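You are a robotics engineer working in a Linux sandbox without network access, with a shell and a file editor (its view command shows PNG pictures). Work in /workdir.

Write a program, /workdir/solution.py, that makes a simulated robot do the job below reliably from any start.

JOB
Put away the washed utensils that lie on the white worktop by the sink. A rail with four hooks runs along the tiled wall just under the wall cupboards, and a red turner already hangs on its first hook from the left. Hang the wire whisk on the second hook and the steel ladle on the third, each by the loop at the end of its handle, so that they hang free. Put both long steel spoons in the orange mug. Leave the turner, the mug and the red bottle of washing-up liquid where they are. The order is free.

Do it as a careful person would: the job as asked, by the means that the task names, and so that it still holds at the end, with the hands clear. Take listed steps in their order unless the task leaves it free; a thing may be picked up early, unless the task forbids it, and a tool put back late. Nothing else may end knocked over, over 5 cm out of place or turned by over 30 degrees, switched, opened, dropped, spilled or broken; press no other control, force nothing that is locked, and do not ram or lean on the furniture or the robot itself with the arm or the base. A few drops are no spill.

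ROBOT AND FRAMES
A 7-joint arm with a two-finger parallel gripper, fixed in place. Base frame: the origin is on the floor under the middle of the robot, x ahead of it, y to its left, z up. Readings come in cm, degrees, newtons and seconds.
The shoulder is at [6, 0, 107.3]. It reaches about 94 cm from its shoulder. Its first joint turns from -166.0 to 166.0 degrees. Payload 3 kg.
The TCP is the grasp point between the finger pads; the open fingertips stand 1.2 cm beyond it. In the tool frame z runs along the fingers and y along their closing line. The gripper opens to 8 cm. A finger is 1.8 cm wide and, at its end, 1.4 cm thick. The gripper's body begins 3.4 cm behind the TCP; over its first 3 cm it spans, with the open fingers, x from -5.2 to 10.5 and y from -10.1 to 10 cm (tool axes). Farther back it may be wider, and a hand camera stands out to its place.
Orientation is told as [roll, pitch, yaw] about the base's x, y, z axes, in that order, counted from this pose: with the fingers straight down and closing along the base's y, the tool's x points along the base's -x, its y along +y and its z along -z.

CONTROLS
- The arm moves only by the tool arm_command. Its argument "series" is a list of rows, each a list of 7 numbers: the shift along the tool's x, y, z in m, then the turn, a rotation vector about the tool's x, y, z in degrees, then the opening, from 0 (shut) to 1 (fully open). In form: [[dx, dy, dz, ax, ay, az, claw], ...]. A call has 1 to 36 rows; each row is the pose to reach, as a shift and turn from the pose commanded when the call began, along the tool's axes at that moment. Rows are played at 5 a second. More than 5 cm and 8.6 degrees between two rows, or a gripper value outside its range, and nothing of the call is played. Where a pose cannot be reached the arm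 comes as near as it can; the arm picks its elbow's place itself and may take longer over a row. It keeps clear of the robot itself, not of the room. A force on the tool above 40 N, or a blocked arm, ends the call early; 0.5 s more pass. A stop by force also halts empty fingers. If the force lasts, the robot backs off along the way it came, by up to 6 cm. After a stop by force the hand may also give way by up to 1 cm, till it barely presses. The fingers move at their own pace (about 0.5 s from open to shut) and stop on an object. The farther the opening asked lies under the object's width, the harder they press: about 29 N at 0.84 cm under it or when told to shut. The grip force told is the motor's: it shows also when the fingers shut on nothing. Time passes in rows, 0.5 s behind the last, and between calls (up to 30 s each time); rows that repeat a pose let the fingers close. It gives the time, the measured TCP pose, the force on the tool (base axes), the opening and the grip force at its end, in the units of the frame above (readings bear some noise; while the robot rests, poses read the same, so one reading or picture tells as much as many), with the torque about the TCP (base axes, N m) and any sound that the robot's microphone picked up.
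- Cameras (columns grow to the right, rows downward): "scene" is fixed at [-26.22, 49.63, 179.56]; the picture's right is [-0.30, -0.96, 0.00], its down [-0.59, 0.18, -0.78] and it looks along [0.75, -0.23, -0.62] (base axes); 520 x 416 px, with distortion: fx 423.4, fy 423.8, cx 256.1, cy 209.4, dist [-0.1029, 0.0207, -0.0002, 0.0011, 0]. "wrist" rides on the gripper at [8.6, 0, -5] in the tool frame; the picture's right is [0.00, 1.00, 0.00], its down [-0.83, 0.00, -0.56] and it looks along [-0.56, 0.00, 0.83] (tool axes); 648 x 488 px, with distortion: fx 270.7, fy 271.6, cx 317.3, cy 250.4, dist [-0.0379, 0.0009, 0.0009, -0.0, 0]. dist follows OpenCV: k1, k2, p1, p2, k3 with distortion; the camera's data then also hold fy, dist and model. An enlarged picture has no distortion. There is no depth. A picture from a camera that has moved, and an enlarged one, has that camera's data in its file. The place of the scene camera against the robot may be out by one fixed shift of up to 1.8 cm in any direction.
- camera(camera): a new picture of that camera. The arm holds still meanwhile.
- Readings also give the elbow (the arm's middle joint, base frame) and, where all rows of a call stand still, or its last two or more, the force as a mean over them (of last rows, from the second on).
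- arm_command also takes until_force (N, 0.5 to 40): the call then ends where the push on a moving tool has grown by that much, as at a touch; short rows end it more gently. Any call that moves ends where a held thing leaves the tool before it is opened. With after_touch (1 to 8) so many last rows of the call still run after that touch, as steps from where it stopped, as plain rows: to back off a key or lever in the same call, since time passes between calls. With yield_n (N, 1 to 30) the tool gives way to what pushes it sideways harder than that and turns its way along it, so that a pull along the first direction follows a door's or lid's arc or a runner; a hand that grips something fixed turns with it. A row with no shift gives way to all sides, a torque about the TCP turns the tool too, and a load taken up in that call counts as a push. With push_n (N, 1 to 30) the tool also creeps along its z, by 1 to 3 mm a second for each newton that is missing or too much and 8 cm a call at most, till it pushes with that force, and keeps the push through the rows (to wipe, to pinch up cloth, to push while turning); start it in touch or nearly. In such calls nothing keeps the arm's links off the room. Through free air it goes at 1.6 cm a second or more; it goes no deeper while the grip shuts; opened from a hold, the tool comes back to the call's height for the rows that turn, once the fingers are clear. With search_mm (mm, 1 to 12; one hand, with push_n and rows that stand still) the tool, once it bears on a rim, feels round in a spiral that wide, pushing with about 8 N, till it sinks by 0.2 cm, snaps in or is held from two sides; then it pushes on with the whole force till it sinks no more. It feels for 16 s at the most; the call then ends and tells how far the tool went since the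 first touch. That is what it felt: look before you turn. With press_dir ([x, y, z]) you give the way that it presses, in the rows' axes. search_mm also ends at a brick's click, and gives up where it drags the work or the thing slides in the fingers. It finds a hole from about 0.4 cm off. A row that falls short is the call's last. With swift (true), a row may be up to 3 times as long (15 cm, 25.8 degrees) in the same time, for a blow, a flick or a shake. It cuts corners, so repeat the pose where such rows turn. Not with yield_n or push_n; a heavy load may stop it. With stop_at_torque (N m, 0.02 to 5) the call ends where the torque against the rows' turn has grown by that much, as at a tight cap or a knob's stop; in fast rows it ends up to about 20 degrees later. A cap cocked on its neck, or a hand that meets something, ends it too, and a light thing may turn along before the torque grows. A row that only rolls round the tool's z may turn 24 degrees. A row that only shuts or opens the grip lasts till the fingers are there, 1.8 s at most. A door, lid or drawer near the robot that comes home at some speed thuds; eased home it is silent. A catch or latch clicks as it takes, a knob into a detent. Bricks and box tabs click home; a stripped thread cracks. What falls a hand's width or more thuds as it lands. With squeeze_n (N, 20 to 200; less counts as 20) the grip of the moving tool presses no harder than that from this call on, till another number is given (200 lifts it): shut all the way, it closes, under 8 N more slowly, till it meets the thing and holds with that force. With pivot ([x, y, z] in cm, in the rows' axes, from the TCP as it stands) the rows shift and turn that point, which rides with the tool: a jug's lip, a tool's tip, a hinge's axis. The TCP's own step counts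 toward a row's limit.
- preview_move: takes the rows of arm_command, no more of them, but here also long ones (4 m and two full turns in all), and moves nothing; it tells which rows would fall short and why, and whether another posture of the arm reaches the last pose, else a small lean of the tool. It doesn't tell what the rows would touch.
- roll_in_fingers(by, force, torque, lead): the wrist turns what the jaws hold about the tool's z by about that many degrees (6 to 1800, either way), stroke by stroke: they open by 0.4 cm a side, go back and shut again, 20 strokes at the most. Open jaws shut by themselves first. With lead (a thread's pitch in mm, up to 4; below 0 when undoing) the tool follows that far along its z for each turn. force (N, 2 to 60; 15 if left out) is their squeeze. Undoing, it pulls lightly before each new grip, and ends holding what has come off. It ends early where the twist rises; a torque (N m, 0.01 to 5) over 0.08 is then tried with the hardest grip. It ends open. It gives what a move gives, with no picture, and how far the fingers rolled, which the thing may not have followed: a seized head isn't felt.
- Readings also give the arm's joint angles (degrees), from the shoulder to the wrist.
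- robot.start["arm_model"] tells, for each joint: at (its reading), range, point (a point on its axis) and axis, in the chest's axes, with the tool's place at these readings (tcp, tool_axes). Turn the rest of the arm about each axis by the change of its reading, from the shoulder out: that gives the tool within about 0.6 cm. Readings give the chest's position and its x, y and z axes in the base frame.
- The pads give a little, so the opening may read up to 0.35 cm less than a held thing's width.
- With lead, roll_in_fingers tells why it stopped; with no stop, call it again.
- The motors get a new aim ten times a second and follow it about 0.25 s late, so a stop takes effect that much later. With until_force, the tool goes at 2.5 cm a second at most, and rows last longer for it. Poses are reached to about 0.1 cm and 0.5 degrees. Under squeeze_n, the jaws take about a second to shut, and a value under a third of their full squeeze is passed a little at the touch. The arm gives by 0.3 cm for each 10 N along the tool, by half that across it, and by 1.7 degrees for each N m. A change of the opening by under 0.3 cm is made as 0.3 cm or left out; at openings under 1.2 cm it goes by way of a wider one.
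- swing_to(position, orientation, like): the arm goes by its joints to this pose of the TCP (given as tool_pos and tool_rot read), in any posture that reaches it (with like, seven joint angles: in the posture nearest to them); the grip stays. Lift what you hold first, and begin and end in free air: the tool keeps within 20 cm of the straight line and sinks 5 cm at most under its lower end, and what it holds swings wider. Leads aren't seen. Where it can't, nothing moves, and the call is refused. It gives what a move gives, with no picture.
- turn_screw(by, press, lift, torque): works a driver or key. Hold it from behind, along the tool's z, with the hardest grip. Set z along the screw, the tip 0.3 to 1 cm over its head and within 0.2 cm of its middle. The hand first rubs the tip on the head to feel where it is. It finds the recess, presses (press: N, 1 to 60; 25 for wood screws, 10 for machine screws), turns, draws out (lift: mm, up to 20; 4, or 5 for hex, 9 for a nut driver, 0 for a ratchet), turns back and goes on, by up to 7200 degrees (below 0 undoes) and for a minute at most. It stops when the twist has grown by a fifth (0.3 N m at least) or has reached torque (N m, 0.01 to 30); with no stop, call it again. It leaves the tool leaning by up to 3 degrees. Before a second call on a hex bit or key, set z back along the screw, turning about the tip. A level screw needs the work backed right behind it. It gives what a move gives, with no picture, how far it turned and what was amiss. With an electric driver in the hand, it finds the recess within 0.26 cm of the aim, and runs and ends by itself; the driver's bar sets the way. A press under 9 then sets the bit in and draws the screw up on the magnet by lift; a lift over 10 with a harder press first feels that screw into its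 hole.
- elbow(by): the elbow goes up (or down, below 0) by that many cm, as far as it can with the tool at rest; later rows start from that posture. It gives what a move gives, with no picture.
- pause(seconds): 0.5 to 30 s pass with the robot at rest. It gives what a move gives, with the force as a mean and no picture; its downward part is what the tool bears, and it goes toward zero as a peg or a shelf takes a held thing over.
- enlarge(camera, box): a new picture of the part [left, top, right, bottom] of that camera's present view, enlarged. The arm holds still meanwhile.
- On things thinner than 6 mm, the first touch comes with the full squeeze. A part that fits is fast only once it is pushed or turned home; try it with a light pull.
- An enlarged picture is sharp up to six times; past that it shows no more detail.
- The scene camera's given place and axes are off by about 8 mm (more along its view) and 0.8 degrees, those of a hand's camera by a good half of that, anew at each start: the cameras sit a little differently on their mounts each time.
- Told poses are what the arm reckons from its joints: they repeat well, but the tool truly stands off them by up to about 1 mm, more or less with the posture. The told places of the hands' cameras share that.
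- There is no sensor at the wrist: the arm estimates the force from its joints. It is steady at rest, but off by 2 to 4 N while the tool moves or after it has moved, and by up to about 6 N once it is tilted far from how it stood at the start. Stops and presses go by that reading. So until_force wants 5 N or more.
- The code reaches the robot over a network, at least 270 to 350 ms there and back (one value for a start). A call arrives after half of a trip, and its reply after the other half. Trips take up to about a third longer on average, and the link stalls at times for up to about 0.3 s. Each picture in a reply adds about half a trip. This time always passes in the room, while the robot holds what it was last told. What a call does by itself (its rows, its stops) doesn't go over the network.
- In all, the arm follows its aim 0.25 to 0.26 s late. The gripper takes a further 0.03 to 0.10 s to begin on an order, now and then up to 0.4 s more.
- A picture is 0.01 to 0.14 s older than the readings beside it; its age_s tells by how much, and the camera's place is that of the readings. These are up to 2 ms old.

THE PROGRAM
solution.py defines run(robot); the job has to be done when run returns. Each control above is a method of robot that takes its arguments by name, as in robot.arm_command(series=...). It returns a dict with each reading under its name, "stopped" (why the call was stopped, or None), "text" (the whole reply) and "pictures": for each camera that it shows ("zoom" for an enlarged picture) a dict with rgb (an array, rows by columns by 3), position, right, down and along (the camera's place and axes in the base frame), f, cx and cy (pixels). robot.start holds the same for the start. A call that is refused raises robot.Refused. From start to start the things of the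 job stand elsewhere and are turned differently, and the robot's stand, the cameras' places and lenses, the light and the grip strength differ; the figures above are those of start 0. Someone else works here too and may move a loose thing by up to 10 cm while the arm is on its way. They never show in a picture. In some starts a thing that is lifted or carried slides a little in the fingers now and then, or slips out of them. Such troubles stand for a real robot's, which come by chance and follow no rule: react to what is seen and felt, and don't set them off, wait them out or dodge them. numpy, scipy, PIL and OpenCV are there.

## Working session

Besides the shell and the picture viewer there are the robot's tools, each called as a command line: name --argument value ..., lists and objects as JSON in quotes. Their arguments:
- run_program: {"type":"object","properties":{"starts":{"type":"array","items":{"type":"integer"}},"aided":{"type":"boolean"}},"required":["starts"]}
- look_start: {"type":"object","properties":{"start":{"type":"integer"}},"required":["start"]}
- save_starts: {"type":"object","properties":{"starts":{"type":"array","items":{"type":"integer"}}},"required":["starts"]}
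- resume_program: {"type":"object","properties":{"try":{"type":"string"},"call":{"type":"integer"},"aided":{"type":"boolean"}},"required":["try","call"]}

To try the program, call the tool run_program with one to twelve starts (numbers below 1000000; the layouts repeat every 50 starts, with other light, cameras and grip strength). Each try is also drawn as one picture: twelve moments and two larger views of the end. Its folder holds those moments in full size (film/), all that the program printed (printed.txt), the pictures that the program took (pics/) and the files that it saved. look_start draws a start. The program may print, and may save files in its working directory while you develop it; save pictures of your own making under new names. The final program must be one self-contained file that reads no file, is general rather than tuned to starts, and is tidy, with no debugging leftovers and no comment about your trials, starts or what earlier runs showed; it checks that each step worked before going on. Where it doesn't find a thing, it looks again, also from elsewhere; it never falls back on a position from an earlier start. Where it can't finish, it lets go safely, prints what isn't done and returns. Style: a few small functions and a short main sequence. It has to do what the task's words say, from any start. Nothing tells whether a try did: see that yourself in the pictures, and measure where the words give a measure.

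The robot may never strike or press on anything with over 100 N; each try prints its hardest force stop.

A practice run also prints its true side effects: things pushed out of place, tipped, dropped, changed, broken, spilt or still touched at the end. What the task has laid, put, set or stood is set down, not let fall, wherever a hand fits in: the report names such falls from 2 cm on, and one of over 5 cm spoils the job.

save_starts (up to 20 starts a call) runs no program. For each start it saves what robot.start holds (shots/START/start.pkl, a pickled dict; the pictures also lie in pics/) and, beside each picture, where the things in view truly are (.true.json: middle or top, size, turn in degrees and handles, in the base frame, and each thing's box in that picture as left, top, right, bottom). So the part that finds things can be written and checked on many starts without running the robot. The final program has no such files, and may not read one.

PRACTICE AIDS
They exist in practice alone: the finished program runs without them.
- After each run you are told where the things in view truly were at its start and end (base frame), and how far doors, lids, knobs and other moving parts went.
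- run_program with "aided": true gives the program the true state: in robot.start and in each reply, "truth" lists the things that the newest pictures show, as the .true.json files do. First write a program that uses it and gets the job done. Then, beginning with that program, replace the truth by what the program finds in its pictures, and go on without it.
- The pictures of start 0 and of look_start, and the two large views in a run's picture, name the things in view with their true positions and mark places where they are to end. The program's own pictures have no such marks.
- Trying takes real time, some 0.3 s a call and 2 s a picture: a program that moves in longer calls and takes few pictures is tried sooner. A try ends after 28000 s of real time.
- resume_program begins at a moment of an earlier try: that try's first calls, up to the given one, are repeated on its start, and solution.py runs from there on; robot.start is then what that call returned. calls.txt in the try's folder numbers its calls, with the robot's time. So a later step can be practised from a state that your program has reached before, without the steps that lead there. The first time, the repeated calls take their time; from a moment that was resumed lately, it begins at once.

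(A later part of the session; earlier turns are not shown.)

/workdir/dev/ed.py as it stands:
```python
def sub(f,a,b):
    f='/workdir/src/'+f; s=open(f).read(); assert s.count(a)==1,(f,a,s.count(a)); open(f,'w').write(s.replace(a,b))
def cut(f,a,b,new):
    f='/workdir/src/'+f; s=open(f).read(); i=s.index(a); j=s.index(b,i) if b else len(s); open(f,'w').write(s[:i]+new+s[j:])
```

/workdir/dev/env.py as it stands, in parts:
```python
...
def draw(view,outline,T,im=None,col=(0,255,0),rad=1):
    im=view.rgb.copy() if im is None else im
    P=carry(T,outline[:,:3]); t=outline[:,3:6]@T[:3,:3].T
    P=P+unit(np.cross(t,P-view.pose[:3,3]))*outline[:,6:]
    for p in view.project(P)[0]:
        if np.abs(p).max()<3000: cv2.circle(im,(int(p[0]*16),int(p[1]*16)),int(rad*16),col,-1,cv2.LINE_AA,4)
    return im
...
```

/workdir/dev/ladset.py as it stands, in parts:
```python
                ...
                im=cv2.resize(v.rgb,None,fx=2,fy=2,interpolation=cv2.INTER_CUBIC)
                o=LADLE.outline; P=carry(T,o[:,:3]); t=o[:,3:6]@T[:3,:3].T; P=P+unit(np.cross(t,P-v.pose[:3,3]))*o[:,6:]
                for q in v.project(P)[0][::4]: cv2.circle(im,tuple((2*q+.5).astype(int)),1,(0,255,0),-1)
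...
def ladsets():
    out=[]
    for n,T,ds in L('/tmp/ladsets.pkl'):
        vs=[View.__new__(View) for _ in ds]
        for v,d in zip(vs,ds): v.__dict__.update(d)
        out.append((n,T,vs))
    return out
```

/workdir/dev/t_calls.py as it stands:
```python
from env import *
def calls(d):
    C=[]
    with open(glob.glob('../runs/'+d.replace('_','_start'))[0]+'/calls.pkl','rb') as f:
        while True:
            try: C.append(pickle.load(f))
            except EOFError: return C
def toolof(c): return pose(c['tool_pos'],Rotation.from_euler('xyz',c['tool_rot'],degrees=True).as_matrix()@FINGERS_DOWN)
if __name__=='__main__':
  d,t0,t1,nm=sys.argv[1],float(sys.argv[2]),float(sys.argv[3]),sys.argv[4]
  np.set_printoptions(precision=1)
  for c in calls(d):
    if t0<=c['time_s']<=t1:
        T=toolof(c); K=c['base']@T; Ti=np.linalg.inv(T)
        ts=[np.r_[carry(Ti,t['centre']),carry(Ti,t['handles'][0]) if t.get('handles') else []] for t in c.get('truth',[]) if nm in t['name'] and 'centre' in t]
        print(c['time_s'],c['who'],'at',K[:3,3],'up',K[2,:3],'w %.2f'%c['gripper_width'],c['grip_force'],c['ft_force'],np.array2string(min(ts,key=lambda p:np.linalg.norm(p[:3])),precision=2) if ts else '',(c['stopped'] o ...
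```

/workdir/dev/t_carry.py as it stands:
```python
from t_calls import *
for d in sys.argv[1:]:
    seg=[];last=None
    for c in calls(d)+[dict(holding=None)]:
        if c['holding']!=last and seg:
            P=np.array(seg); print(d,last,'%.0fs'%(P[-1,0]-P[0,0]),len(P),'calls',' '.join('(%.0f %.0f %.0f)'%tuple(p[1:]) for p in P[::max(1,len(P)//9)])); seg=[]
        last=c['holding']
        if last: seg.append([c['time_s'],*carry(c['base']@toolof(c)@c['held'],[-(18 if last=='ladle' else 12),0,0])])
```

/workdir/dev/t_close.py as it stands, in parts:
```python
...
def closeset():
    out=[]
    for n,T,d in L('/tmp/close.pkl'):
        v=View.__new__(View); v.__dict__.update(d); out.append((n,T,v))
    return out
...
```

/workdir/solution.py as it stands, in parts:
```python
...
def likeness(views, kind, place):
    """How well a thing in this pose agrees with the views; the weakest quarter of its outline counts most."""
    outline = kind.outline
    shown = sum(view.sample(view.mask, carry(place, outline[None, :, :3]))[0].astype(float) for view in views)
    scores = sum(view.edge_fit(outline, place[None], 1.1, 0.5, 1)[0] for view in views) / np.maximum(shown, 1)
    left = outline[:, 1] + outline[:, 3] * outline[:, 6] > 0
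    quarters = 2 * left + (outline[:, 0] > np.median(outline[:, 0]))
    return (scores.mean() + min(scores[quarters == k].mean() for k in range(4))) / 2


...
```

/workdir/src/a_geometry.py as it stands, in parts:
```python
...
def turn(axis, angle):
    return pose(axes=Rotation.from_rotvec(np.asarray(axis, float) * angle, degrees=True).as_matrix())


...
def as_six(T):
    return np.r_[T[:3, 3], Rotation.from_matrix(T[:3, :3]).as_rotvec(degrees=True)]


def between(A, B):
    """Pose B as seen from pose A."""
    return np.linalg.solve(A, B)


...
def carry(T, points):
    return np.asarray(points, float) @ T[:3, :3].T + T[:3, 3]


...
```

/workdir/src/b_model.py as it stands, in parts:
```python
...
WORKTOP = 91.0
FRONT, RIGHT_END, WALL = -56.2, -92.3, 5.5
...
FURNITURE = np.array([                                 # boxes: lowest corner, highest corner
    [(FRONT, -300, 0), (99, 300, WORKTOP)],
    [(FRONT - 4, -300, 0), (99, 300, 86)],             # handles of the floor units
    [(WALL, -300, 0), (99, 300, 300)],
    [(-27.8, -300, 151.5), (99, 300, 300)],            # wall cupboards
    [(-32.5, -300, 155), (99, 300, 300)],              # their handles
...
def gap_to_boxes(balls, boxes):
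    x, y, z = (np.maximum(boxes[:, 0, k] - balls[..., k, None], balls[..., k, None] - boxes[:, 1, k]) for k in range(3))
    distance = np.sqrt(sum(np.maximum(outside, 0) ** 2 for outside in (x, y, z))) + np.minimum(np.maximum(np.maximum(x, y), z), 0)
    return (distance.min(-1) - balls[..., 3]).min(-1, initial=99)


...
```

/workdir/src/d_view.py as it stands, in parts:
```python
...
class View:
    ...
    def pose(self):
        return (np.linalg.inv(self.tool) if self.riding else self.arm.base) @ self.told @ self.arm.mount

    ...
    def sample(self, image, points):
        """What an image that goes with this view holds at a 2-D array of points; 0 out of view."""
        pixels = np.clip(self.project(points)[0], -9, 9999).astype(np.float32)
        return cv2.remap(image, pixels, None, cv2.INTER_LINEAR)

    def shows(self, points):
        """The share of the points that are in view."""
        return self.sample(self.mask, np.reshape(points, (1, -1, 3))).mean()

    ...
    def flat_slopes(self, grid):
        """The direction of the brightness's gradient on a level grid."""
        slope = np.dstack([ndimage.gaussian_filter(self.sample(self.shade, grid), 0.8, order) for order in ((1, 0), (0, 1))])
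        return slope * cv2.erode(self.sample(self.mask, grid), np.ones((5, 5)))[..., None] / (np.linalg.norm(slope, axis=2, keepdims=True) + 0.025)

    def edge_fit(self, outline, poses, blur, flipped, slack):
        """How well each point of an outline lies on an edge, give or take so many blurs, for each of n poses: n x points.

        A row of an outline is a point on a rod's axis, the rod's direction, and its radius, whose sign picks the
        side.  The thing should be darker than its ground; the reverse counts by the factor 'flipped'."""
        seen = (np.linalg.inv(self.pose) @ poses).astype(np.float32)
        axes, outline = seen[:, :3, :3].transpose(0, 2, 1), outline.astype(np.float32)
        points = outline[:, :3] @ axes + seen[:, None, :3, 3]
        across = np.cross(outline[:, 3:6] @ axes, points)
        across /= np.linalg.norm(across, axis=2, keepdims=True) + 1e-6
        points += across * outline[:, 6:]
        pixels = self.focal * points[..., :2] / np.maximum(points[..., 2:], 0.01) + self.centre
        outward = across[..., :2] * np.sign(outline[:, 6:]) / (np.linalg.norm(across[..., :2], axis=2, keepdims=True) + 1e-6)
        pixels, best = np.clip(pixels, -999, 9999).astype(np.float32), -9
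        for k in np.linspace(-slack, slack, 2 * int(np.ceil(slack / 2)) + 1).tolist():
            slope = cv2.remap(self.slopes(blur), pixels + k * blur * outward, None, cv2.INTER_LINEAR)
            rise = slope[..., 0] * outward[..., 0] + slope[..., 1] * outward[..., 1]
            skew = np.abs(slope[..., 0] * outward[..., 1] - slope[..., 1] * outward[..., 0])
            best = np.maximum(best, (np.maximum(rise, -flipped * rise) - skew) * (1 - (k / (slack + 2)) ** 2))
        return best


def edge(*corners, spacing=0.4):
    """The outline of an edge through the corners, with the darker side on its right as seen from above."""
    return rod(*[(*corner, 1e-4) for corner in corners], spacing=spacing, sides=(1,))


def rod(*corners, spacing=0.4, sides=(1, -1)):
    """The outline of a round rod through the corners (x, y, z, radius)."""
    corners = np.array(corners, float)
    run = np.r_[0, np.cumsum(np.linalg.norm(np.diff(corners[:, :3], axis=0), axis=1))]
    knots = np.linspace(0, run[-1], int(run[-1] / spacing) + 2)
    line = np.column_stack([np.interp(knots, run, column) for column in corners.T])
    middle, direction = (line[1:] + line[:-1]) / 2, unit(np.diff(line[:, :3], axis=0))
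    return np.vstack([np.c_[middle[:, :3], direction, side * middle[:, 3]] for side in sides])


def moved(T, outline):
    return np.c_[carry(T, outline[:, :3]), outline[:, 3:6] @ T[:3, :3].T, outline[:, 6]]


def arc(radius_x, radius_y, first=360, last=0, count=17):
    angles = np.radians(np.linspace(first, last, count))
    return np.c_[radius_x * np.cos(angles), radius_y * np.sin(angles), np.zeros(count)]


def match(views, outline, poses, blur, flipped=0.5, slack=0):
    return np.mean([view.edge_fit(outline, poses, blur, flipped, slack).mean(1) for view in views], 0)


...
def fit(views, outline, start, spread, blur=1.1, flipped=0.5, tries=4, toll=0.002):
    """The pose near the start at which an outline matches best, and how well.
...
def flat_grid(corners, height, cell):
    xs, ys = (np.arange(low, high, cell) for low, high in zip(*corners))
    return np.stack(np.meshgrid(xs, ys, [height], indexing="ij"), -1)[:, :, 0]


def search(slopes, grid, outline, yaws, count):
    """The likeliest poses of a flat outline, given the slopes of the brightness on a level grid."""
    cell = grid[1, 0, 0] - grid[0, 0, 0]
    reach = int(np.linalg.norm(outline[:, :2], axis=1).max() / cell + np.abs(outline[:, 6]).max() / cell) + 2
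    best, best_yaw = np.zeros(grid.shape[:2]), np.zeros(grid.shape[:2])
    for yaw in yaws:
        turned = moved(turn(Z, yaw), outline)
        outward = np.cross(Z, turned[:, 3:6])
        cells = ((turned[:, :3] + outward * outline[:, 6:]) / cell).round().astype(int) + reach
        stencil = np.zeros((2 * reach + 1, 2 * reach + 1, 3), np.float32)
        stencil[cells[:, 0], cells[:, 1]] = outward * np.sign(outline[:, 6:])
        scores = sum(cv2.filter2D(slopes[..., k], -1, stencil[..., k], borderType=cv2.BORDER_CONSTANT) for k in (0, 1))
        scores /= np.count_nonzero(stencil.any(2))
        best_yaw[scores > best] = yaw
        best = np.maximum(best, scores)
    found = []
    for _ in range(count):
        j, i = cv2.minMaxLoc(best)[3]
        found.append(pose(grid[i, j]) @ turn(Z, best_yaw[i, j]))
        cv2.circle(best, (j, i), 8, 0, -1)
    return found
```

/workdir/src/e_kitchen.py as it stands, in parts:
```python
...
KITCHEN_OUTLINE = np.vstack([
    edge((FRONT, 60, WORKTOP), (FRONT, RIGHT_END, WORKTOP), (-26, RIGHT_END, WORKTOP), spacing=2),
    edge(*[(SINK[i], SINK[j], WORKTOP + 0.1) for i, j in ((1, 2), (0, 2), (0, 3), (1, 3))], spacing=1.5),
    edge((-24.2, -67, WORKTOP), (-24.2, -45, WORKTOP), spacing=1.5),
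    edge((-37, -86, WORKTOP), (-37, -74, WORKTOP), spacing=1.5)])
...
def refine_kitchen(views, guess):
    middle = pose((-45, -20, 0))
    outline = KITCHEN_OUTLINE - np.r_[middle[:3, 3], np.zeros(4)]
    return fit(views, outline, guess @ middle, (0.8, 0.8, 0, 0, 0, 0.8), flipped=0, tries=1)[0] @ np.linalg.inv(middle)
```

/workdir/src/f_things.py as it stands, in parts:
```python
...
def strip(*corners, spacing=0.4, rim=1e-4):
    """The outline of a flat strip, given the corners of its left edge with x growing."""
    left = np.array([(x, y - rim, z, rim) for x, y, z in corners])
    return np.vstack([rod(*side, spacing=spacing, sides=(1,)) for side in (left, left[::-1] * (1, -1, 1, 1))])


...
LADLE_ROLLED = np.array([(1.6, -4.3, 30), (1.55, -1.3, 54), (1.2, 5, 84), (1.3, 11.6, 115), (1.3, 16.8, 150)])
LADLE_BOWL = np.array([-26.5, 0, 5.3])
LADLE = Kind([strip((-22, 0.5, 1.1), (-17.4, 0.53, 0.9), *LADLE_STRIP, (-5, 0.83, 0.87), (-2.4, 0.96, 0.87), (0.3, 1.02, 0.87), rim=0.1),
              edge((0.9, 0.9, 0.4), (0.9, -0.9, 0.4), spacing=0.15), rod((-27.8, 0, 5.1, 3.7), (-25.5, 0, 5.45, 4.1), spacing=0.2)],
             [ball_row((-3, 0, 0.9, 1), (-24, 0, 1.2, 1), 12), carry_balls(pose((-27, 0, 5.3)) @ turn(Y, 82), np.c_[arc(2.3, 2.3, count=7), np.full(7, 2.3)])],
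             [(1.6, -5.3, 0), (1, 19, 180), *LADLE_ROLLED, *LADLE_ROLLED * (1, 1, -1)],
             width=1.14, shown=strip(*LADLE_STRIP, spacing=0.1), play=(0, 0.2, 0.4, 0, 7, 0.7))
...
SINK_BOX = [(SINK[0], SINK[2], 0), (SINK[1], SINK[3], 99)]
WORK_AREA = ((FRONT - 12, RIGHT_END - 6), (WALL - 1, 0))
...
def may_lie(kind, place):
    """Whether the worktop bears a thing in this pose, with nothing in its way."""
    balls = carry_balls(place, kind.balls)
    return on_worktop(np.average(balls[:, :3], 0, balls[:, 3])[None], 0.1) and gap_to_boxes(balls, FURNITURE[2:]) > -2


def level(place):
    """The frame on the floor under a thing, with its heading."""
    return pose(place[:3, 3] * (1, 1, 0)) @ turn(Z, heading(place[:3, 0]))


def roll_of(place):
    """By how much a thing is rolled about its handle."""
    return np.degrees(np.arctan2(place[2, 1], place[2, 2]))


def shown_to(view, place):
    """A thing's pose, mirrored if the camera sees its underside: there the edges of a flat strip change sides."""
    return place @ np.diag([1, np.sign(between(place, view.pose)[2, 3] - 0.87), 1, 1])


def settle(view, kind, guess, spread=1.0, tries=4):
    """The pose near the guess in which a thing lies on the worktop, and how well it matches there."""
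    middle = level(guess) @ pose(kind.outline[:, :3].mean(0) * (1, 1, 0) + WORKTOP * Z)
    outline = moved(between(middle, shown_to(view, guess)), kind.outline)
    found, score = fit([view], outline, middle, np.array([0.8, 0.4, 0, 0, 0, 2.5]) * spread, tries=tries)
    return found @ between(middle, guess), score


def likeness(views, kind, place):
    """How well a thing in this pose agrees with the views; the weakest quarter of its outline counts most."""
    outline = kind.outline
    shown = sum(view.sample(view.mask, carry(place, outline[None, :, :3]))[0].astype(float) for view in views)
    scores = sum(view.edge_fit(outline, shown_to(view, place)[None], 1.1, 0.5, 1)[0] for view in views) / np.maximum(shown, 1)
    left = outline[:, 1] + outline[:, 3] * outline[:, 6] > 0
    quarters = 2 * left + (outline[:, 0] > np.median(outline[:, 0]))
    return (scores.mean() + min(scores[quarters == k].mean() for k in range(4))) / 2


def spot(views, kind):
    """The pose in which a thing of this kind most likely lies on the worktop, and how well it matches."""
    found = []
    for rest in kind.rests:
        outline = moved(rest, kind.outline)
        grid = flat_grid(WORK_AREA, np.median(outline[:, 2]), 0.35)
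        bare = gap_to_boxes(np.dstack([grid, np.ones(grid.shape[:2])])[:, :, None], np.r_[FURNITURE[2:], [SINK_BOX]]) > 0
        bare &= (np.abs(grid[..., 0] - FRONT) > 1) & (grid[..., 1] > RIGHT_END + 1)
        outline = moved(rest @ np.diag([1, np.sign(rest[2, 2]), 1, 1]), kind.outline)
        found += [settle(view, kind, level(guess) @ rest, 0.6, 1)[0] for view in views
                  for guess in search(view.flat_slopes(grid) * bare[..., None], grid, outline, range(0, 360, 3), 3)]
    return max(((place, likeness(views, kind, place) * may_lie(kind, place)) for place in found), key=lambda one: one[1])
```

View /workdir/v/a.png

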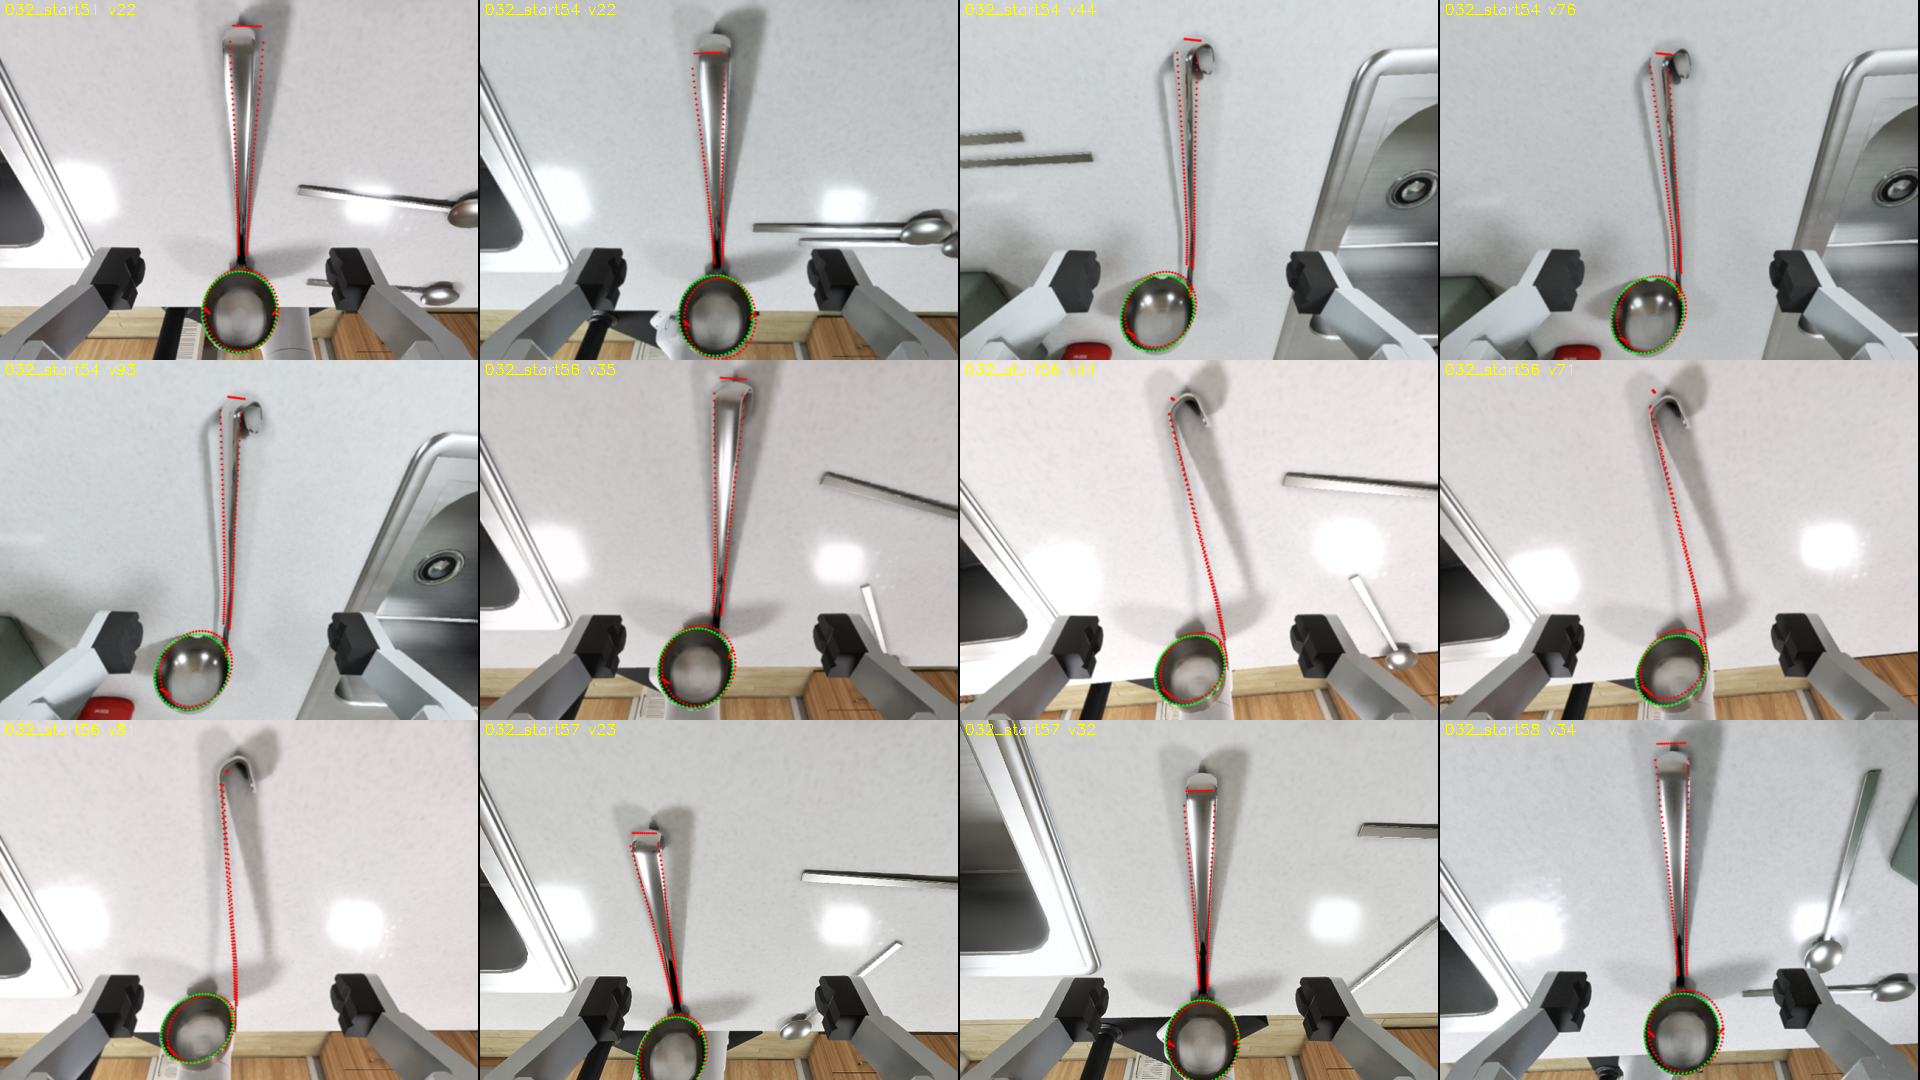

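```bash
cd /workdir/dev && python - <<'E'
from ed import *
sub('d_view.py','''        A row of an outline is a point on a rod's axis, the rod's direction, and its radius, whose sign picks the
        side.  The thing should be darker than its ground; the reverse counts by the factor 'flipped'."""''',
'''        A row of an outline is a point on a rod's axis, the rod's direction, its radius, whose sign picks the side,
        and the face of a flat part that it borders, for the sides change places when that is seen from behind.
        The thing should be darker than its ground; the reverse counts by the factor 'flipped'."""''')
sub('d_view.py','''        across = np.cross(outline[:, 3:6] @ axes, points)
        across /= np.linalg.norm(across, axis=2, keepdims=True) + 1e-6
        points += across * outline[:, 6:]
''','''        across = np.cross(outline[:, 3:6] @ axes, points)
        across /= np.linalg.norm(across, axis=2, keepdims=True) + 1e-6
        across[(outline[:, 7:] @ axes * points).sum(2) > 0] *= -1
        points += across * outline[:, 6:7]
''')
sub('d_view.py','np.sign(outline[:, 6:]) / (np','np.sign(outline[:, 6:7]) / (np')
sub('d_view.py','def rod(*corners, spacing=0.4, sides=(1, -1)):','def rod(*corners, spacing=0.4, sides=(1, -1), face=(0, 0, 0)):')
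sub('d_view.py','side * middle[:, 3]] for side','side * middle[:, 3], np.tile(face, (len(middle), 1))] for side')
sub('d_view.py','@ T[:3, :3].T, outline[:, 6]]','@ T[:3, :3].T, outline[:, 6], outline[:, 7:] @ T[:3, :3].T]')
sub('d_view.py','outward * outline[:, 6:]) / cell','outward * outline[:, 6:7]) / cell')
sub('d_view.py','outward * np.sign(outline[:, 6:])\n','outward * np.sign(outline[:, 6:7])\n')
sub('e_kitchen.py','''    outline = KITCHEN_OUTLINE - np.r_[middle[:3, 3], np.zeros(4)]
''','''    outline = moved(np.linalg.inv(middle), KITCHEN_OUTLINE)
''')
sub('f_things.py','sides=(1,)) for side in (left','sides=(1,), face=Z) for side in (left')
sub('f_things.py','''              edge((0.9, 0.9, 0.4), (0.9, -0.9, 0.4), spacing=0.15), rod((-27.8, 0, 5.1, 3.7), (-25.5, 0, 5.45, 4.1), spacing=0.2)],''',
'''              moved(pose((-25.3, 0, 5.5)) @ turn(Y, 86), rod(*np.c_[arc(4, 4, count=33), np.full(33, 0.05)], spacing=0.5, sides=(1,), face=Z)),
              rod((-27.8, 0, 5.2, 3.7), (-25.5, 0, 5.5, 4.1), spacing=0.3)],''')
sub('f_things.py','LADLE_BOWL = np.array([-26.5, 0, 5.3])','LADLE_BOWL = np.array([-26, 0, 5.3])')
cut('f_things.py','def shown_to(','def settle(','')
sub('f_things.py','''    outline = moved(between(middle, shown_to(view, guess)), kind.outline)
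    found, score = fit([view], outline, middle,''','''    found, score = fit([view], moved(between(middle, guess), kind.outline), middle,''')
sub('f_things.py','shown_to(view, place)[None]','place[None]')
cut('f_things.py','def spot(',None,'''def bare_grid(height):
    """A level grid at a height over the worktop, and which of its cells are clear of its edges and of the furniture."""
    grid = flat_grid(WORK_AREA, WORKTOP, 0.35)
    bare = gap_to_boxes(np.dstack([grid, np.ones(grid.shape[:2])])[:, :, None], np.r_[FURNITURE[2:], [SINK_BOX]]) > 0
    return grid + height * Z, bare & (np.abs(grid[..., 0] - FRONT) > 1) & (grid[..., 1] > RIGHT_END + 1)


def sightings(views, kind):
    """Poses in which a thing of this kind may lie on the worktop, each with how well it matches."""
    grid, bare = bare_grid(np.median(carry(kind.rests[0], kind.outline[:, :3])[:, 2]) - WORKTOP)
    for view in views:
        for guess in search(view.flat_slopes(grid) * bare[..., None], grid, kind.outline, range(0, 360, 3), 3):
            place = settle(view, kind, level(guess) @ kind.rests[0], 0.6, 1)[0]
            yield place, likeness(views, kind, place)


def dark_patches(views):
    """The three darkest patches of the size of the ladle's bowl: the points under them, and how dark they are."""
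    grid, bare = bare_grid(4.3)
    shown = np.array([view.sample(view.mask, grid) * bare * (grid[..., 0] > FRONT) for view in views])
    shades = [ndimage.gaussian_filter(view.sample(view.shade, grid), 0.7) for view in views]
    dark = np.clip([2 * cv2.morphologyEx(shade, cv2.MORPH_BLACKHAT, np.ones((33, 33))) - 0.6 for shade in shades], 0, 1)
    patches = ndimage.gaussian_filter((shown * dark).sum(0) / np.maximum(shown.sum(0), 1), 6)
    for _ in range(3):
        _, darkness, _, (j, i) = cv2.minMaxLoc(patches)
        cv2.circle(patches, (j, i), 16, 0, -1)
        yield grid[i, j] * (1, 1, 0), darkness


def ladle_sightings(views):
    """The ladle may have rolled on its bowl, so that is sought first, and then the handle all round it."""
    around = np.array([[turn(Z, yaw) @ pose(-carry(rest, LADLE_BOWL) * (1, 1, 0)) @ rest for yaw in np.arange(0, 360, 1.5)] for rest in LADLE.rests])
    for patch, darkness in dark_patches(views):
        poses = pose(patch) @ around
        scores = np.array([match(views, LADLE.outline, row, 1.1, slack=4) for row in poses])
        for k, view in itertools.product(np.argsort(-scores.max(1))[:4], views):
            place = settle(view, LADLE, poses[k, scores[k].argmax()], 0.6, 1)[0]
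            astray = np.linalg.norm((carry(place, LADLE_BOWL) - patch)[:2])
            yield place, (scores[k].max() + likeness(views, LADLE, place)) / 2 - 0.03 * astray ** 2 + 0.4 * (darkness - 0.5)


def spot(views, kind):
    """The pose in which a thing of this kind most likely lies on the worktop, and how well it matches."""
    found = ladle_sightings(views) if kind is LADLE else sightings(views, kind)
    return max(((place, score * may_lie(kind, place)) for place, score in found), key=lambda one: one[1])
''')
E
sed -i 's/\*outline\[:,6:\]/*outline[:,6:7]/' env.py; sed -i 's/\*o\[:,6:\]/*o[:,6:7]/' ladset.py
cat > t_spot2.py <<'E'
from ladset import *
for n,T,views in ladsets()[int(sys.argv[1])::2]:
    t=time.time(); res=[]
    for P,sc in ladle_sightings(views):
        good=T is not None and np.abs(as_six(between(level(T),level(P)))[[0,1,5]]/(3,2,8)).max()<1
        res.append((sc*may_lie(LADLE,P),round(roll_of(P)),good,P))
    res.sort(key=lambda r:-r[0]); per={}
    for r in res:
        if r[2]: per.setdefault(r[1],round(float(r[0]),2))
    b=[r for r in res if not r[2]][0]
    print(n,'%.0fs'%(time.time()-t),'NONE' if T is None else 'roll %.0f'%roll_of(T),dict(list(per.items())[:3]),'BAD %.2f %d'%b[:2],'' if T is None else as_six(between(level(T),level(res[0][3])))[[0,1,5]],flush=True)
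E
cat > t_close2.py <<'E'
from t_close import *
for n,T,v in closeset():
    first=between(T,v.pose)[0,3]>-6; t=time.time()
    g=level(T)@pose((.4,-.3,0))@turn(Z,1)
    r=sorted([(*settle(v,LADLE,g@rest,1 if first else .4,2),round(roll_of(rest))) for rest in LADLE.rests],key=lambda r:-r[1]); P=r[0][0]
    score = match([v], LADLE.outline, P[None], 1.1, slack=2)[0] / max(v.shows(carry(P, LADLE.outline[:, :3])), 0.25)
    print(n,'first' if first else 'last ','%.0fs'%(time.time()-t),'roll %.0f'%roll_of(T),{k:round(float(s),2) for _,s,k in r[:3]},'%.2f'%score,carry(between(T,P),(-18,0,.87))-(-18,0,.87),flush=True)
E
export OMP_NUM_THREADS=1 OPENBLAS_NUM_THREADS=1; (python t_spot2.py 0; python t_spot2.py 1) > /tmp/ka.txt & python t_close2.py; wait; sort /tmp/ka.txt | sed 's/_start/_/'
```

```text
031_start55 v22 last  2s roll 0 {0: 0.45, -30: 0.35, -84: 0.29} 0.79 [-0.12  0.25 -0.08]
031_start55 v23 last  3s roll 0 {-54: 0.33, 0: 0.33, -30: 0.24} 0.81 [-0.23  0.07  0.78]
031_start55 v32 last  2s roll 0 {0: 0.46, -54: 0.3, -30: 0.29} 0.82 [-0.43 -0.04 -0.05]
031_start55 v33 last  3s roll 0 {-54: 0.28, 0: 0.22, -30: 0.2} 0.79 [-0.45 -0.41  0.81]
031_start64 v23 last  2s roll 0 {0: 0.55, -30: 0.27, -84: 0.24} 0.84 [-0.2   0.04 -0.07]
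031_start64 v24 last  3s roll 0 {0: 0.32, -30: 0.31, -54: 0.31} 0.88 [-0.05 -0.04 -0.08]
031_start68 v37 last  2s roll 0 {0: 0.46, -30: 0.28, 180: 0.27} 0.76 [-0.23  0.1  -0.07]
031_start68 v38 last  3s roll 0 {0: 0.33, -30: 0.31, -54: 0.28} 0.76 [-0.18 -0.08 -0.07]
031_start68 v47 last  2s roll 2 {0: 0.53, -84: 0.34, -30: 0.28} 0.83 [-0.58 -0.24 -0.03]
031_start68 v48 last  3s roll 2 {-30: 0.31, -54: 0.31, 0: 0.29} 0.63 [-0.05 -0.11  0.11]
031_start72 v22 last  2s roll 0 {0: 0.42, 115: 0.27, -30: 0.26} 0.89 [-0.13  0.13 -0.08]
031_start72 v31 last  2s roll 0 {0: 0.54, 180: 0.3, -30: 0.3} 0.74 [-0.29 -0.18 -0.06]
031_start72 v32 last  3s roll 0 {-54: 0.23, 30: 0.22, 0: 0.22} 0.68 [-0.23 -0.5   0.79]
031_start72 v40 last  2s roll 0 {0: 0.6, -30: 0.33, -54: 0.29} 0.84 [-0.15 -0.08 -0.08]
031_start72 v41 last  3s roll 0 {0: 0.28, -30: 0.26, -54: 0.22} 0.73 [ 0.16 -0.59 -0.1 ]
031_start72 v62 last  2s roll 0 {0: 0.56, -30: 0.34, -54: 0.31} 0.79 [-0.12 -0.03 -0.08]
031_start72 v63 last  3s roll 0 {-54: 0.25, 30: 0.23, 54: 0.21} 0.68 [ 0.41 -0.37  0.73]
031_start73 v22 last  2s roll 0 {0: 0.62, 180: 0.29, -54: 0.28} 0.89 [-0.2  -0.12 -0.07]
031_start73 v23 last  3s roll 0 {0: 0.42, -30: 0.33, -54: 0.29} 1.00 [ 0.02 -0.23 -0.09]
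031_start76 v35 last  3s roll 0 {0: 0.54, -54: 0.29, -30: 0.29} 0.82 [-0.42  0.07 -0.05]
031_start76 v36 last  3s roll 0 {-30: 0.27, -54: 0.27, 0: 0.24} 0.75 [-0.74 -0.1   0.18]
032_start51 v22 first 3s roll 0 {0: 0.68, -54: 0.51, -30: 0.49} 0.84 [-0.14 -0.18 -0.08]
032_start51 v23 last  3s roll 0 {0: 0.24, -30: 0.2, 30: 0.18} 0.73 [ 0.02 -0.16 -0.09]
032_start54 v22 first 3s roll 0 {0: 0.67, -54: 0.46, -30: 0.41} 0.87 [-0.27 -0.38 -0.06]
032_start54 v23 last  3s roll 0 {-54: 0.25, 0: 0.23, 30: 0.21} 0.75 [-0.05 -0.46  0.77]
032_start54 v35 last  3s roll -28 {-84: 0.6, -115: 0.49, -30: 0.47} 0.74 [ 0.38 -1.09  1.53]
032_start54 v36 last  4s roll -28 {-84: 0.36, -54: 0.35, -30: 0.29} 0.79 [ 0.6  -1.18  1.46]
032_start54 v44 first 3s roll -52 {-54: 0.63, 84: 0.51, -115: 0.51} 0.73 [-0.45 -0.15  0.08]
032_start54 v45 last  3s roll -52 {-54: 0.24, -84: 0.23, -115: 0.2} 0.84 [ 0.53 -0.17  0.  ]
032_start54 v66 last  2s roll -52 {-84: 0.53, -54: 0.44, -150: 0.35} 0.65 [-0.03 -1.14  0.75]
032_start54 v67 last  4s roll -52 {-54: 0.28, -115: 0.26, -84: 0.26} 0.77 [ 0.84 -0.27 -0.13]
032_start54 v76 first 3s roll -52 {-84: 0.7, -54: 0.64, -115: 0.57} 0.89 [-1.04 -1.38  0.49]
032_start54 v77 last  3s roll -52 {-54: 0.27, -84: 0.26, -115: 0.2} 0.84 [ 0.48 -0.27 -0.13]
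032_start54 v93 first 3s roll -52 {-84: 0.69, -54: 0.61, 84: 0.52} 0.83 [-0.7  -1.26  0.62]
032_start54 v94 last  3s roll -52 {-54: 0.28, -84: 0.23, -115: 0.21} 0.88 [ 0.42 -0.19 -0.02]
032_start56 v35 first 3s roll -28 {-30: 0.76, -150: 0.48, -84: 0.47} 0.94 [-0.23 -0.26 -0.09]
032_start56 v36 last  3s roll -28 {-54: 0.33, -30: 0.25, -84: 0.22} 0.86 [-0.08 -0.62  0.45]
032_start56 v44 first 3s roll -88 {-84: 0.58, -115: 0.4, -54: 0.33} 0.81 [-0.69  0.18 -0.37]
032_start56 v71 first 3s roll -88 {-84: 0.59, -115: 0.41, -54: 0.31} 0.81 [-0.76  0.19 -0.38]
032_start56 v81 first 3s roll -88 {-84: 0.51, -115: 0.43, 84: 0.31} 0.78 [-0.82  0.2  -0.42]
032_start57 v23 first 3s roll 0 {0: 0.71, -30: 0.53, 30: 0.53} 0.96 [-0.08 -0.24 -0.08]
032_start57 v32 first 3s roll 0 {0: 0.56, 30: 0.44, -54: 0.42} 0.82 [-0.38 -0.15 -0.05]
032_start57 v33 last  3s roll 0 {-54: 0.29, 0: 0.27, -30: 0.22} 0.76 [-0.05 -0.43  0.77]
032_start58 v24 last  2s roll 0 {0: 0.48, -30: 0.29, -54: 0.28} 0.75 [-0.07 -0.32 -0.08]
032_start58 v25 last  4s roll -2 {0: 0.31, -30: 0.18, -54: 0.12} 0.79 [-0.25 -0.35 -0.08]
032_start58 v34 first 3s roll 4 {0: 0.77, 30: 0.5, -54: 0.48} 0.90 [ 0.24 -0.45 -0.09]
032_start58 v35 last  3s roll 4 {0: 0.28, 30: 0.22, -54: 0.22} 0.79 [ 0.28 -0.69 -0.08]
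032_start59 v22 first 3s roll 0 {0: 0.72, -30: 0.44, 30: 0.42} 0.91 [-0.03 -0.24 -0.09]
032_start59 v23 last  3s roll 0 {-54: 0.25, -30: 0.25, 0: 0.21} 0.71 [-0.69 -0.48  0.83]
032_start60 v36 first 3s roll 0 {0: 0.81, -54: 0.41, -30: 0.4} 0.87 [ 0.07  0.22 -0.1 ]
032_start60 v37 last  3s roll 0 {-54: 0.27, 0: 0.24, -30: 0.23} 0.62 [-0.3  -0.22  0.79]
031_55 0 6s roll 0 {0: 0.64, -30: 0.42, 30: 0.36} BAD 0.19 0 [-0.36 -0.25 -0.33]
031_55 1 9s roll 0 {0: 0.72, 180: 0.48, -150: 0.45} BAD 0.26 0 [-0.2  -0.07 -0.45]
031_55 2 6s NONE {} BAD 0.21 54 
031_64 0 8s roll 0 {0: 0.72, 180: 0.52, -30: 0.42} BAD 0.20 0 [-0.21 -0.27 -0.43]
031_64 1 6s NONE {} BAD 0.12 180 
031_68 0 6s roll 0 {0: 0.65, -30: 0.44, 30: 0.36} BAD 0.36 -54 [-0.18 -0.02  0.02]
031_68 1 9s roll 0 {0: 0.76, 180: 0.54, -30: 0.44} BAD 0.26 84 [-0.46 -0.12 -0.38]
031_68 3 7s NONE {} BAD 0.25 84 
031_72 0 6s roll 0 {0: 0.68, -30: 0.4, 30: 0.38} BAD 0.26 -30 [-0.41 -0.22 -0.45]
031_72 1 8s roll 0 {0: 0.76, -30: 0.41, 30: 0.39} BAD 0.43 30 [-0.38  0.04  0.06]
031_72 2 6s roll 0 {0: 0.65, -30: 0.39} BAD 0.36 84 [-0.29 -0.26 -0.84]
031_72 4 5s NONE {} BAD 0.10 180 
031_73 0 7s roll 0 {0: 0.64, 150: 0.37, -30: 0.36} BAD 0.19 84 [-0.41  0.1  -0.09]
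031_73 1 7s NONE {} BAD 0.26 84 
031_76 0 6s roll 0 {0: 0.53} BAD 0.32 84 [-0.42 -0.16 -1.  ]
031_76 1 8s roll 0 {0: 0.72, -150: 0.46, 180: 0.43} BAD 0.22 0 [-0.37 -0.12 -0.16]
031_76 2 5s NONE {} BAD 0.19 0 
032_51 0 6s roll 0 {0: 0.55} BAD 0.33 -30 [-0.49 -0.04 -0.32]
032_51 1 9s NONE {} BAD 0.10 84 
032_54 0 7s roll 0 {0: 0.57, -30: 0.36} BAD 0.32 115 [-0.25 -0.3  -0.26]
032_54 1 9s roll -28 {-30: 0.52, -54: 0.45, -150: 0.44} BAD 0.29 84 [-0.17 -0.03 -0.19]
032_54 2 6s roll -52 {-54: 0.65, -30: 0.44, -84: 0.43} BAD 0.26 -30 [-0.16 -0.42 -0.11]
032_54 3 8s roll -52 {-54: 0.54, -84: 0.45, -115: 0.4} BAD 0.28 84 [-0.3  -0.38 -0.68]
032_54 7 9s roll -88 {-84: 0.59, -115: 0.51, -54: 0.42} BAD 0.06 115 [-0.18 -0.03  1.62]
032_54 8 6s roll -88 {-115: 0.53, -84: 0.51, -54: 0.39} BAD 0.23 -30 [-0.66 -0.02  0.29]
032_56 0 6s roll 0 {0: 0.69, -30: 0.41, 30: 0.38} BAD 0.27 -115 [-0.44 -0.02  0.68]
032_56 1 8s roll 0 {0: 0.67, 180: 0.45} BAD 0.54 30 [-0.45 -0.12  0.15]
032_56 2 6s roll -88 {-84: 0.55, -115: 0.53, -54: 0.37} BAD 0.11 180 [0.19 0.19 2.58]
032_56 3 9s roll -88 {-84: 0.51, -115: 0.45, -54: 0.34} BAD 0.07 0 [-0.15  0.08  2.6 ]
032_57 0 6s roll 0 {0: 0.74, 30: 0.44, -30: 0.42} BAD 0.00 0 [-0.21 -0.2  -0.35]
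032_57 1 9s roll 0 {0: 0.62, -150: 0.45, 180: 0.42} BAD 0.25 0 [-0.28  0.11  0.17]
032_57 2 7s NONE {} BAD 0.13 180 
032_58 0 6s roll 0 {0: 0.66, -30: 0.43, 30: 0.39} BAD 0.42 0 [-0.32 -0.71 -0.78]
032_58 1 8s roll 4 {0: 0.63, 30: 0.43, 180: 0.41} BAD 0.22 0 [-0.3  -0.68  0.03]
032_58 2 5s NONE {} BAD 0.15 0 
032_59 0 6s roll 0 {0: 0.56, -30: 0.31, 150: 0.29} BAD 0.28 -115 [-0.39 -0.19 -0.43]
032_59 1 7s NONE {} BAD 0.26 84 
032_60 0 8s roll 0 {0: 0.59, 150: 0.37, 30: 0.36} BAD 0.33 115 [-0.41 -0.28 -0.32]
032_60 1 8s roll 0 {0: 0.75, 180: 0.51, -30: 0.47} BAD 0.35 84 [-0.15  0.23 -0.07]
032_60 2 6s NONE {} BAD 0.09 84 
```

```bash
cd /workdir && for k in whisk ladle spoon mug; do echo $k: $(cat runs/03[12]*/log.txt | grep "close.* $k" | sed 's/.*'$k' \([-0-9.]*\) .*/\1/' | sort -n | head -24); done; for k in whisk ladle spoon; do echo held $k: $(cat runs/03[12]*/log.txt | grep "held.* $k" | sed 's/.*'$k' \([-0-9.]*\) .*/\1/' | sort -n | head -16); done; cd dev; python t_carry.py 032_51 032_54 032_57 032_58 032_59 032_60 031_55 031_72 | grep -v spoon
```

```text
whisk: 0.05 0.11 0.26 0.46 0.46 0.55 0.57 0.58 0.60 0.61 0.61 0.63 0.64 0.64 0.64 0.64 0.65 0.65 0.65 0.66 0.66 0.66 0.67 0.67
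ladle: 0.12 0.16 0.28 0.28 0.28 0.47 0.55 0.56 0.57 0.57 0.58 0.58 0.58 0.61 0.61 0.61 0.61 0.62 0.62 0.64 0.64 0.65 0.65 0.66
spoon: 0.66 0.68 0.68 0.69 0.72 0.72 0.72 0.73 0.74 0.74 0.74 0.76 0.76 0.76 0.77 0.78 0.78 0.78 0.78 0.80 0.81 0.81 0.81 0.82
mug: 0.71 0.76 0.77 0.77 0.78 0.79 0.79 0.80 0.80 0.83 0.84 0.85 0.86 0.87 0.87 0.89 0.89 0.89 0.92 0.93 0.93 0.94 0.95 1.00
held whisk: 0.52 0.53 0.54 0.58 0.60 0.65 0.65 0.69 0.71 0.71 0.73 0.74 0.76 0.77 0.79 0.80
held ladle: 0.05 0.41 0.46 0.53 0.59 0.64 0.72 0.75 0.76 0.77 0.78 0.78 0.80 0.84 0.89 0.90
held spoon: 0.57 0.58 0.63 0.64 0.66 0.66 0.67 0.68 0.69 0.69 0.70 0.70 0.71 0.71 0.71 0.72
032_51 whisk 38s 17 calls (-34 -13 95) (-35 -13 106) (-32 -13 107) (-30 -13 108) (-26 -14 111) (-23 -15 114) (-16 -15 124) (-13 -14 130) (-12 -11 137) (-10 -8 137) (-11 -10 142) (-10 -8 142) (-10 -8 142) (-10 -8 140) (-10 -8 140) (-5 -7 133) (-5 -7 133)
032_51 ladle 47s 22 calls (-41 -24 93) (-39 -23 105) (-36 -20 107) (-33 -16 109) (-29 -13 112) (-25 -10 115) (-21 -8 119) (-16 -7 123) (-13 -7 128) (-6 -6 127) (-6 -6 125)
032_54 whisk 39s 18 calls (-35 -13 95) (-33 -12 107) (-28 -13 111) (-21 -14 119) (-16 -11 131) (-12 -6 137) (-12 -6 142) (-12 -6 141) (-5 -6 133)
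032_54 ladle 17s 10 calls (-41 -25 93) (-41 -25 104) (-39 -23 104) (-37 -21 105) (-35 -19 106) (-33 -18 107) (-31 -16 108) (-29 -14 109) (-26 -11 112) (-26 -11 112)
032_54 ladle 12s 7 calls (-35 -14 93) (-35 -14 104) (-35 -14 104) (-40 -20 104) (-40 -20 96) (-40 -20 91) (-40 -20 91)
032_54 ladle 22s 13 calls (-30 -21 93) (-30 -21 104) (-30 -21 104) (-32 -22 104) (-33 -23 104) (-35 -24 104) (-36 -24 104) (-37 -25 104) (-39 -25 104) (-40 -26 104) (-40 -26 96) (-40 -26 93) (-40 -26 93)
032_57 whisk 39s 17 calls (-28 -12 95) (-28 -12 106) (-23 -14 111) (-20 -15 114) (-19 -15 118) (-17 -14 122) (-16 -13 127) (-15 -11 132) (-15 -8 136) (-11 -6 136) (-13 -7 141) (-11 -6 141) (-11 -6 141) (-11 -6 140) (-12 -6 139) (-4 -6 133) (-4 -6 133)
032_57 ladle 44s 19 calls (-46 -19 93) (-44 -17 105) (-40 -14 107) (-36 -11 109) (-29 -6 113) (-19 -2 121) (-15 -2 126) (-12 -5 131) (-7 -2 126) (-6 -6 125)
032_58 whisk 55s 22 calls (-32 -13 95) (-27 -16 111) (-16 -16 127) (-12 -11 136) (-11 -9 141) (-10 -8 141) (-10 -8 142) (-9 -8 140) (-10 -8 141) (-10 -7 139) (-5 -6 133)
032_58 ladle 46s 21 calls (-34 -26 93) (-33 -25 104) (-30 -22 105) (-27 -18 108) (-22 -12 113) (-19 -8 116) (-16 -6 121) (-13 -5 126) (-11 -6 130) (-6 -2 126) (-5 -6 124)
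032_59 whisk 41s 18 calls (-28 -14 95) (-25 -14 107) (-21 -15 112) (-17 -15 120) (-15 -11 131) (-11 -6 136) (-11 -6 141) (-11 -6 140) (-4 -5 132)
032_59 ladle 24s 16 calls (-47 -30 93) (-47 -30 104) (-45 -29 105) (-44 -27 107) (-42 -26 108) (-40 -24 109) (-38 -22 111) (-36 -20 112) (-33 -19 114) (-31 -17 116) (-28 -15 118) (-26 -14 119) (-23 -13 121) (-20 -11 123) (-20 -11 123) (-20 -11 123)
032_60 whisk 36s 18 calls (-39 -10 95) (-36 -10 108) (-28 -10 112) (-19 -12 120) (-11 -13 130) (-7 -10 136) (-7 -10 141) (-8 -10 139) (-7 -8 135)
032_60 ladle 44s 21 calls (-41 -25 93) (-40 -23 105) (-38 -19 107) (-35 -15 110) (-31 -12 113) (-25 -8 118) (-20 -7 122) (-16 -7 126) (-11 -8 130) (-6 -5 125) (-5 -6 124)
031_55 whisk 42s 18 calls (-32 -13 95) (-28 -14 107) (-22 -15 112) (-18 -14 120) (-15 -11 130) (-11 -5 136) (-11 -5 141) (-11 -5 139) (-4 -5 132)
031_55 ladle 3s 3 calls (-40 -24 93) (-40 -24 98) (-40 -24 98)
031_55 ladle 19s 12 calls (-40 -25 93) (-40 -25 104) (-39 -23 105) (-37 -21 106) (-35 -19 107) (-34 -17 108) (-32 -15 110) (-30 -13 111) (-28 -12 113) (-26 -11 114) (-23 -10 116) (-23 -10 116)
031_72 whisk 42s 18 calls (-27 -13 95) (-24 -14 107) (-20 -15 112) (-16 -14 120) (-14 -11 130) (-11 -6 136) (-11 -6 141) (-11 -6 139) (-3 -5 132)
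031_72 ladle 2s 3 calls (-38 -20 93) (-38 -20 97) (-38 -20 97)
031_72 ladle 3s 3 calls (-38 -21 93) (-38 -21 98) (-38 -21 98)
031_72 ladle 44s 22 calls (-37 -22 93) (-36 -20 104) (-33 -16 107) (-30 -13 109) (-26 -10 112) (-22 -8 115) (-19 -7 119) (-16 -7 123) (-13 -7 127) (-6 -6 127) (-7 -6 125)
```

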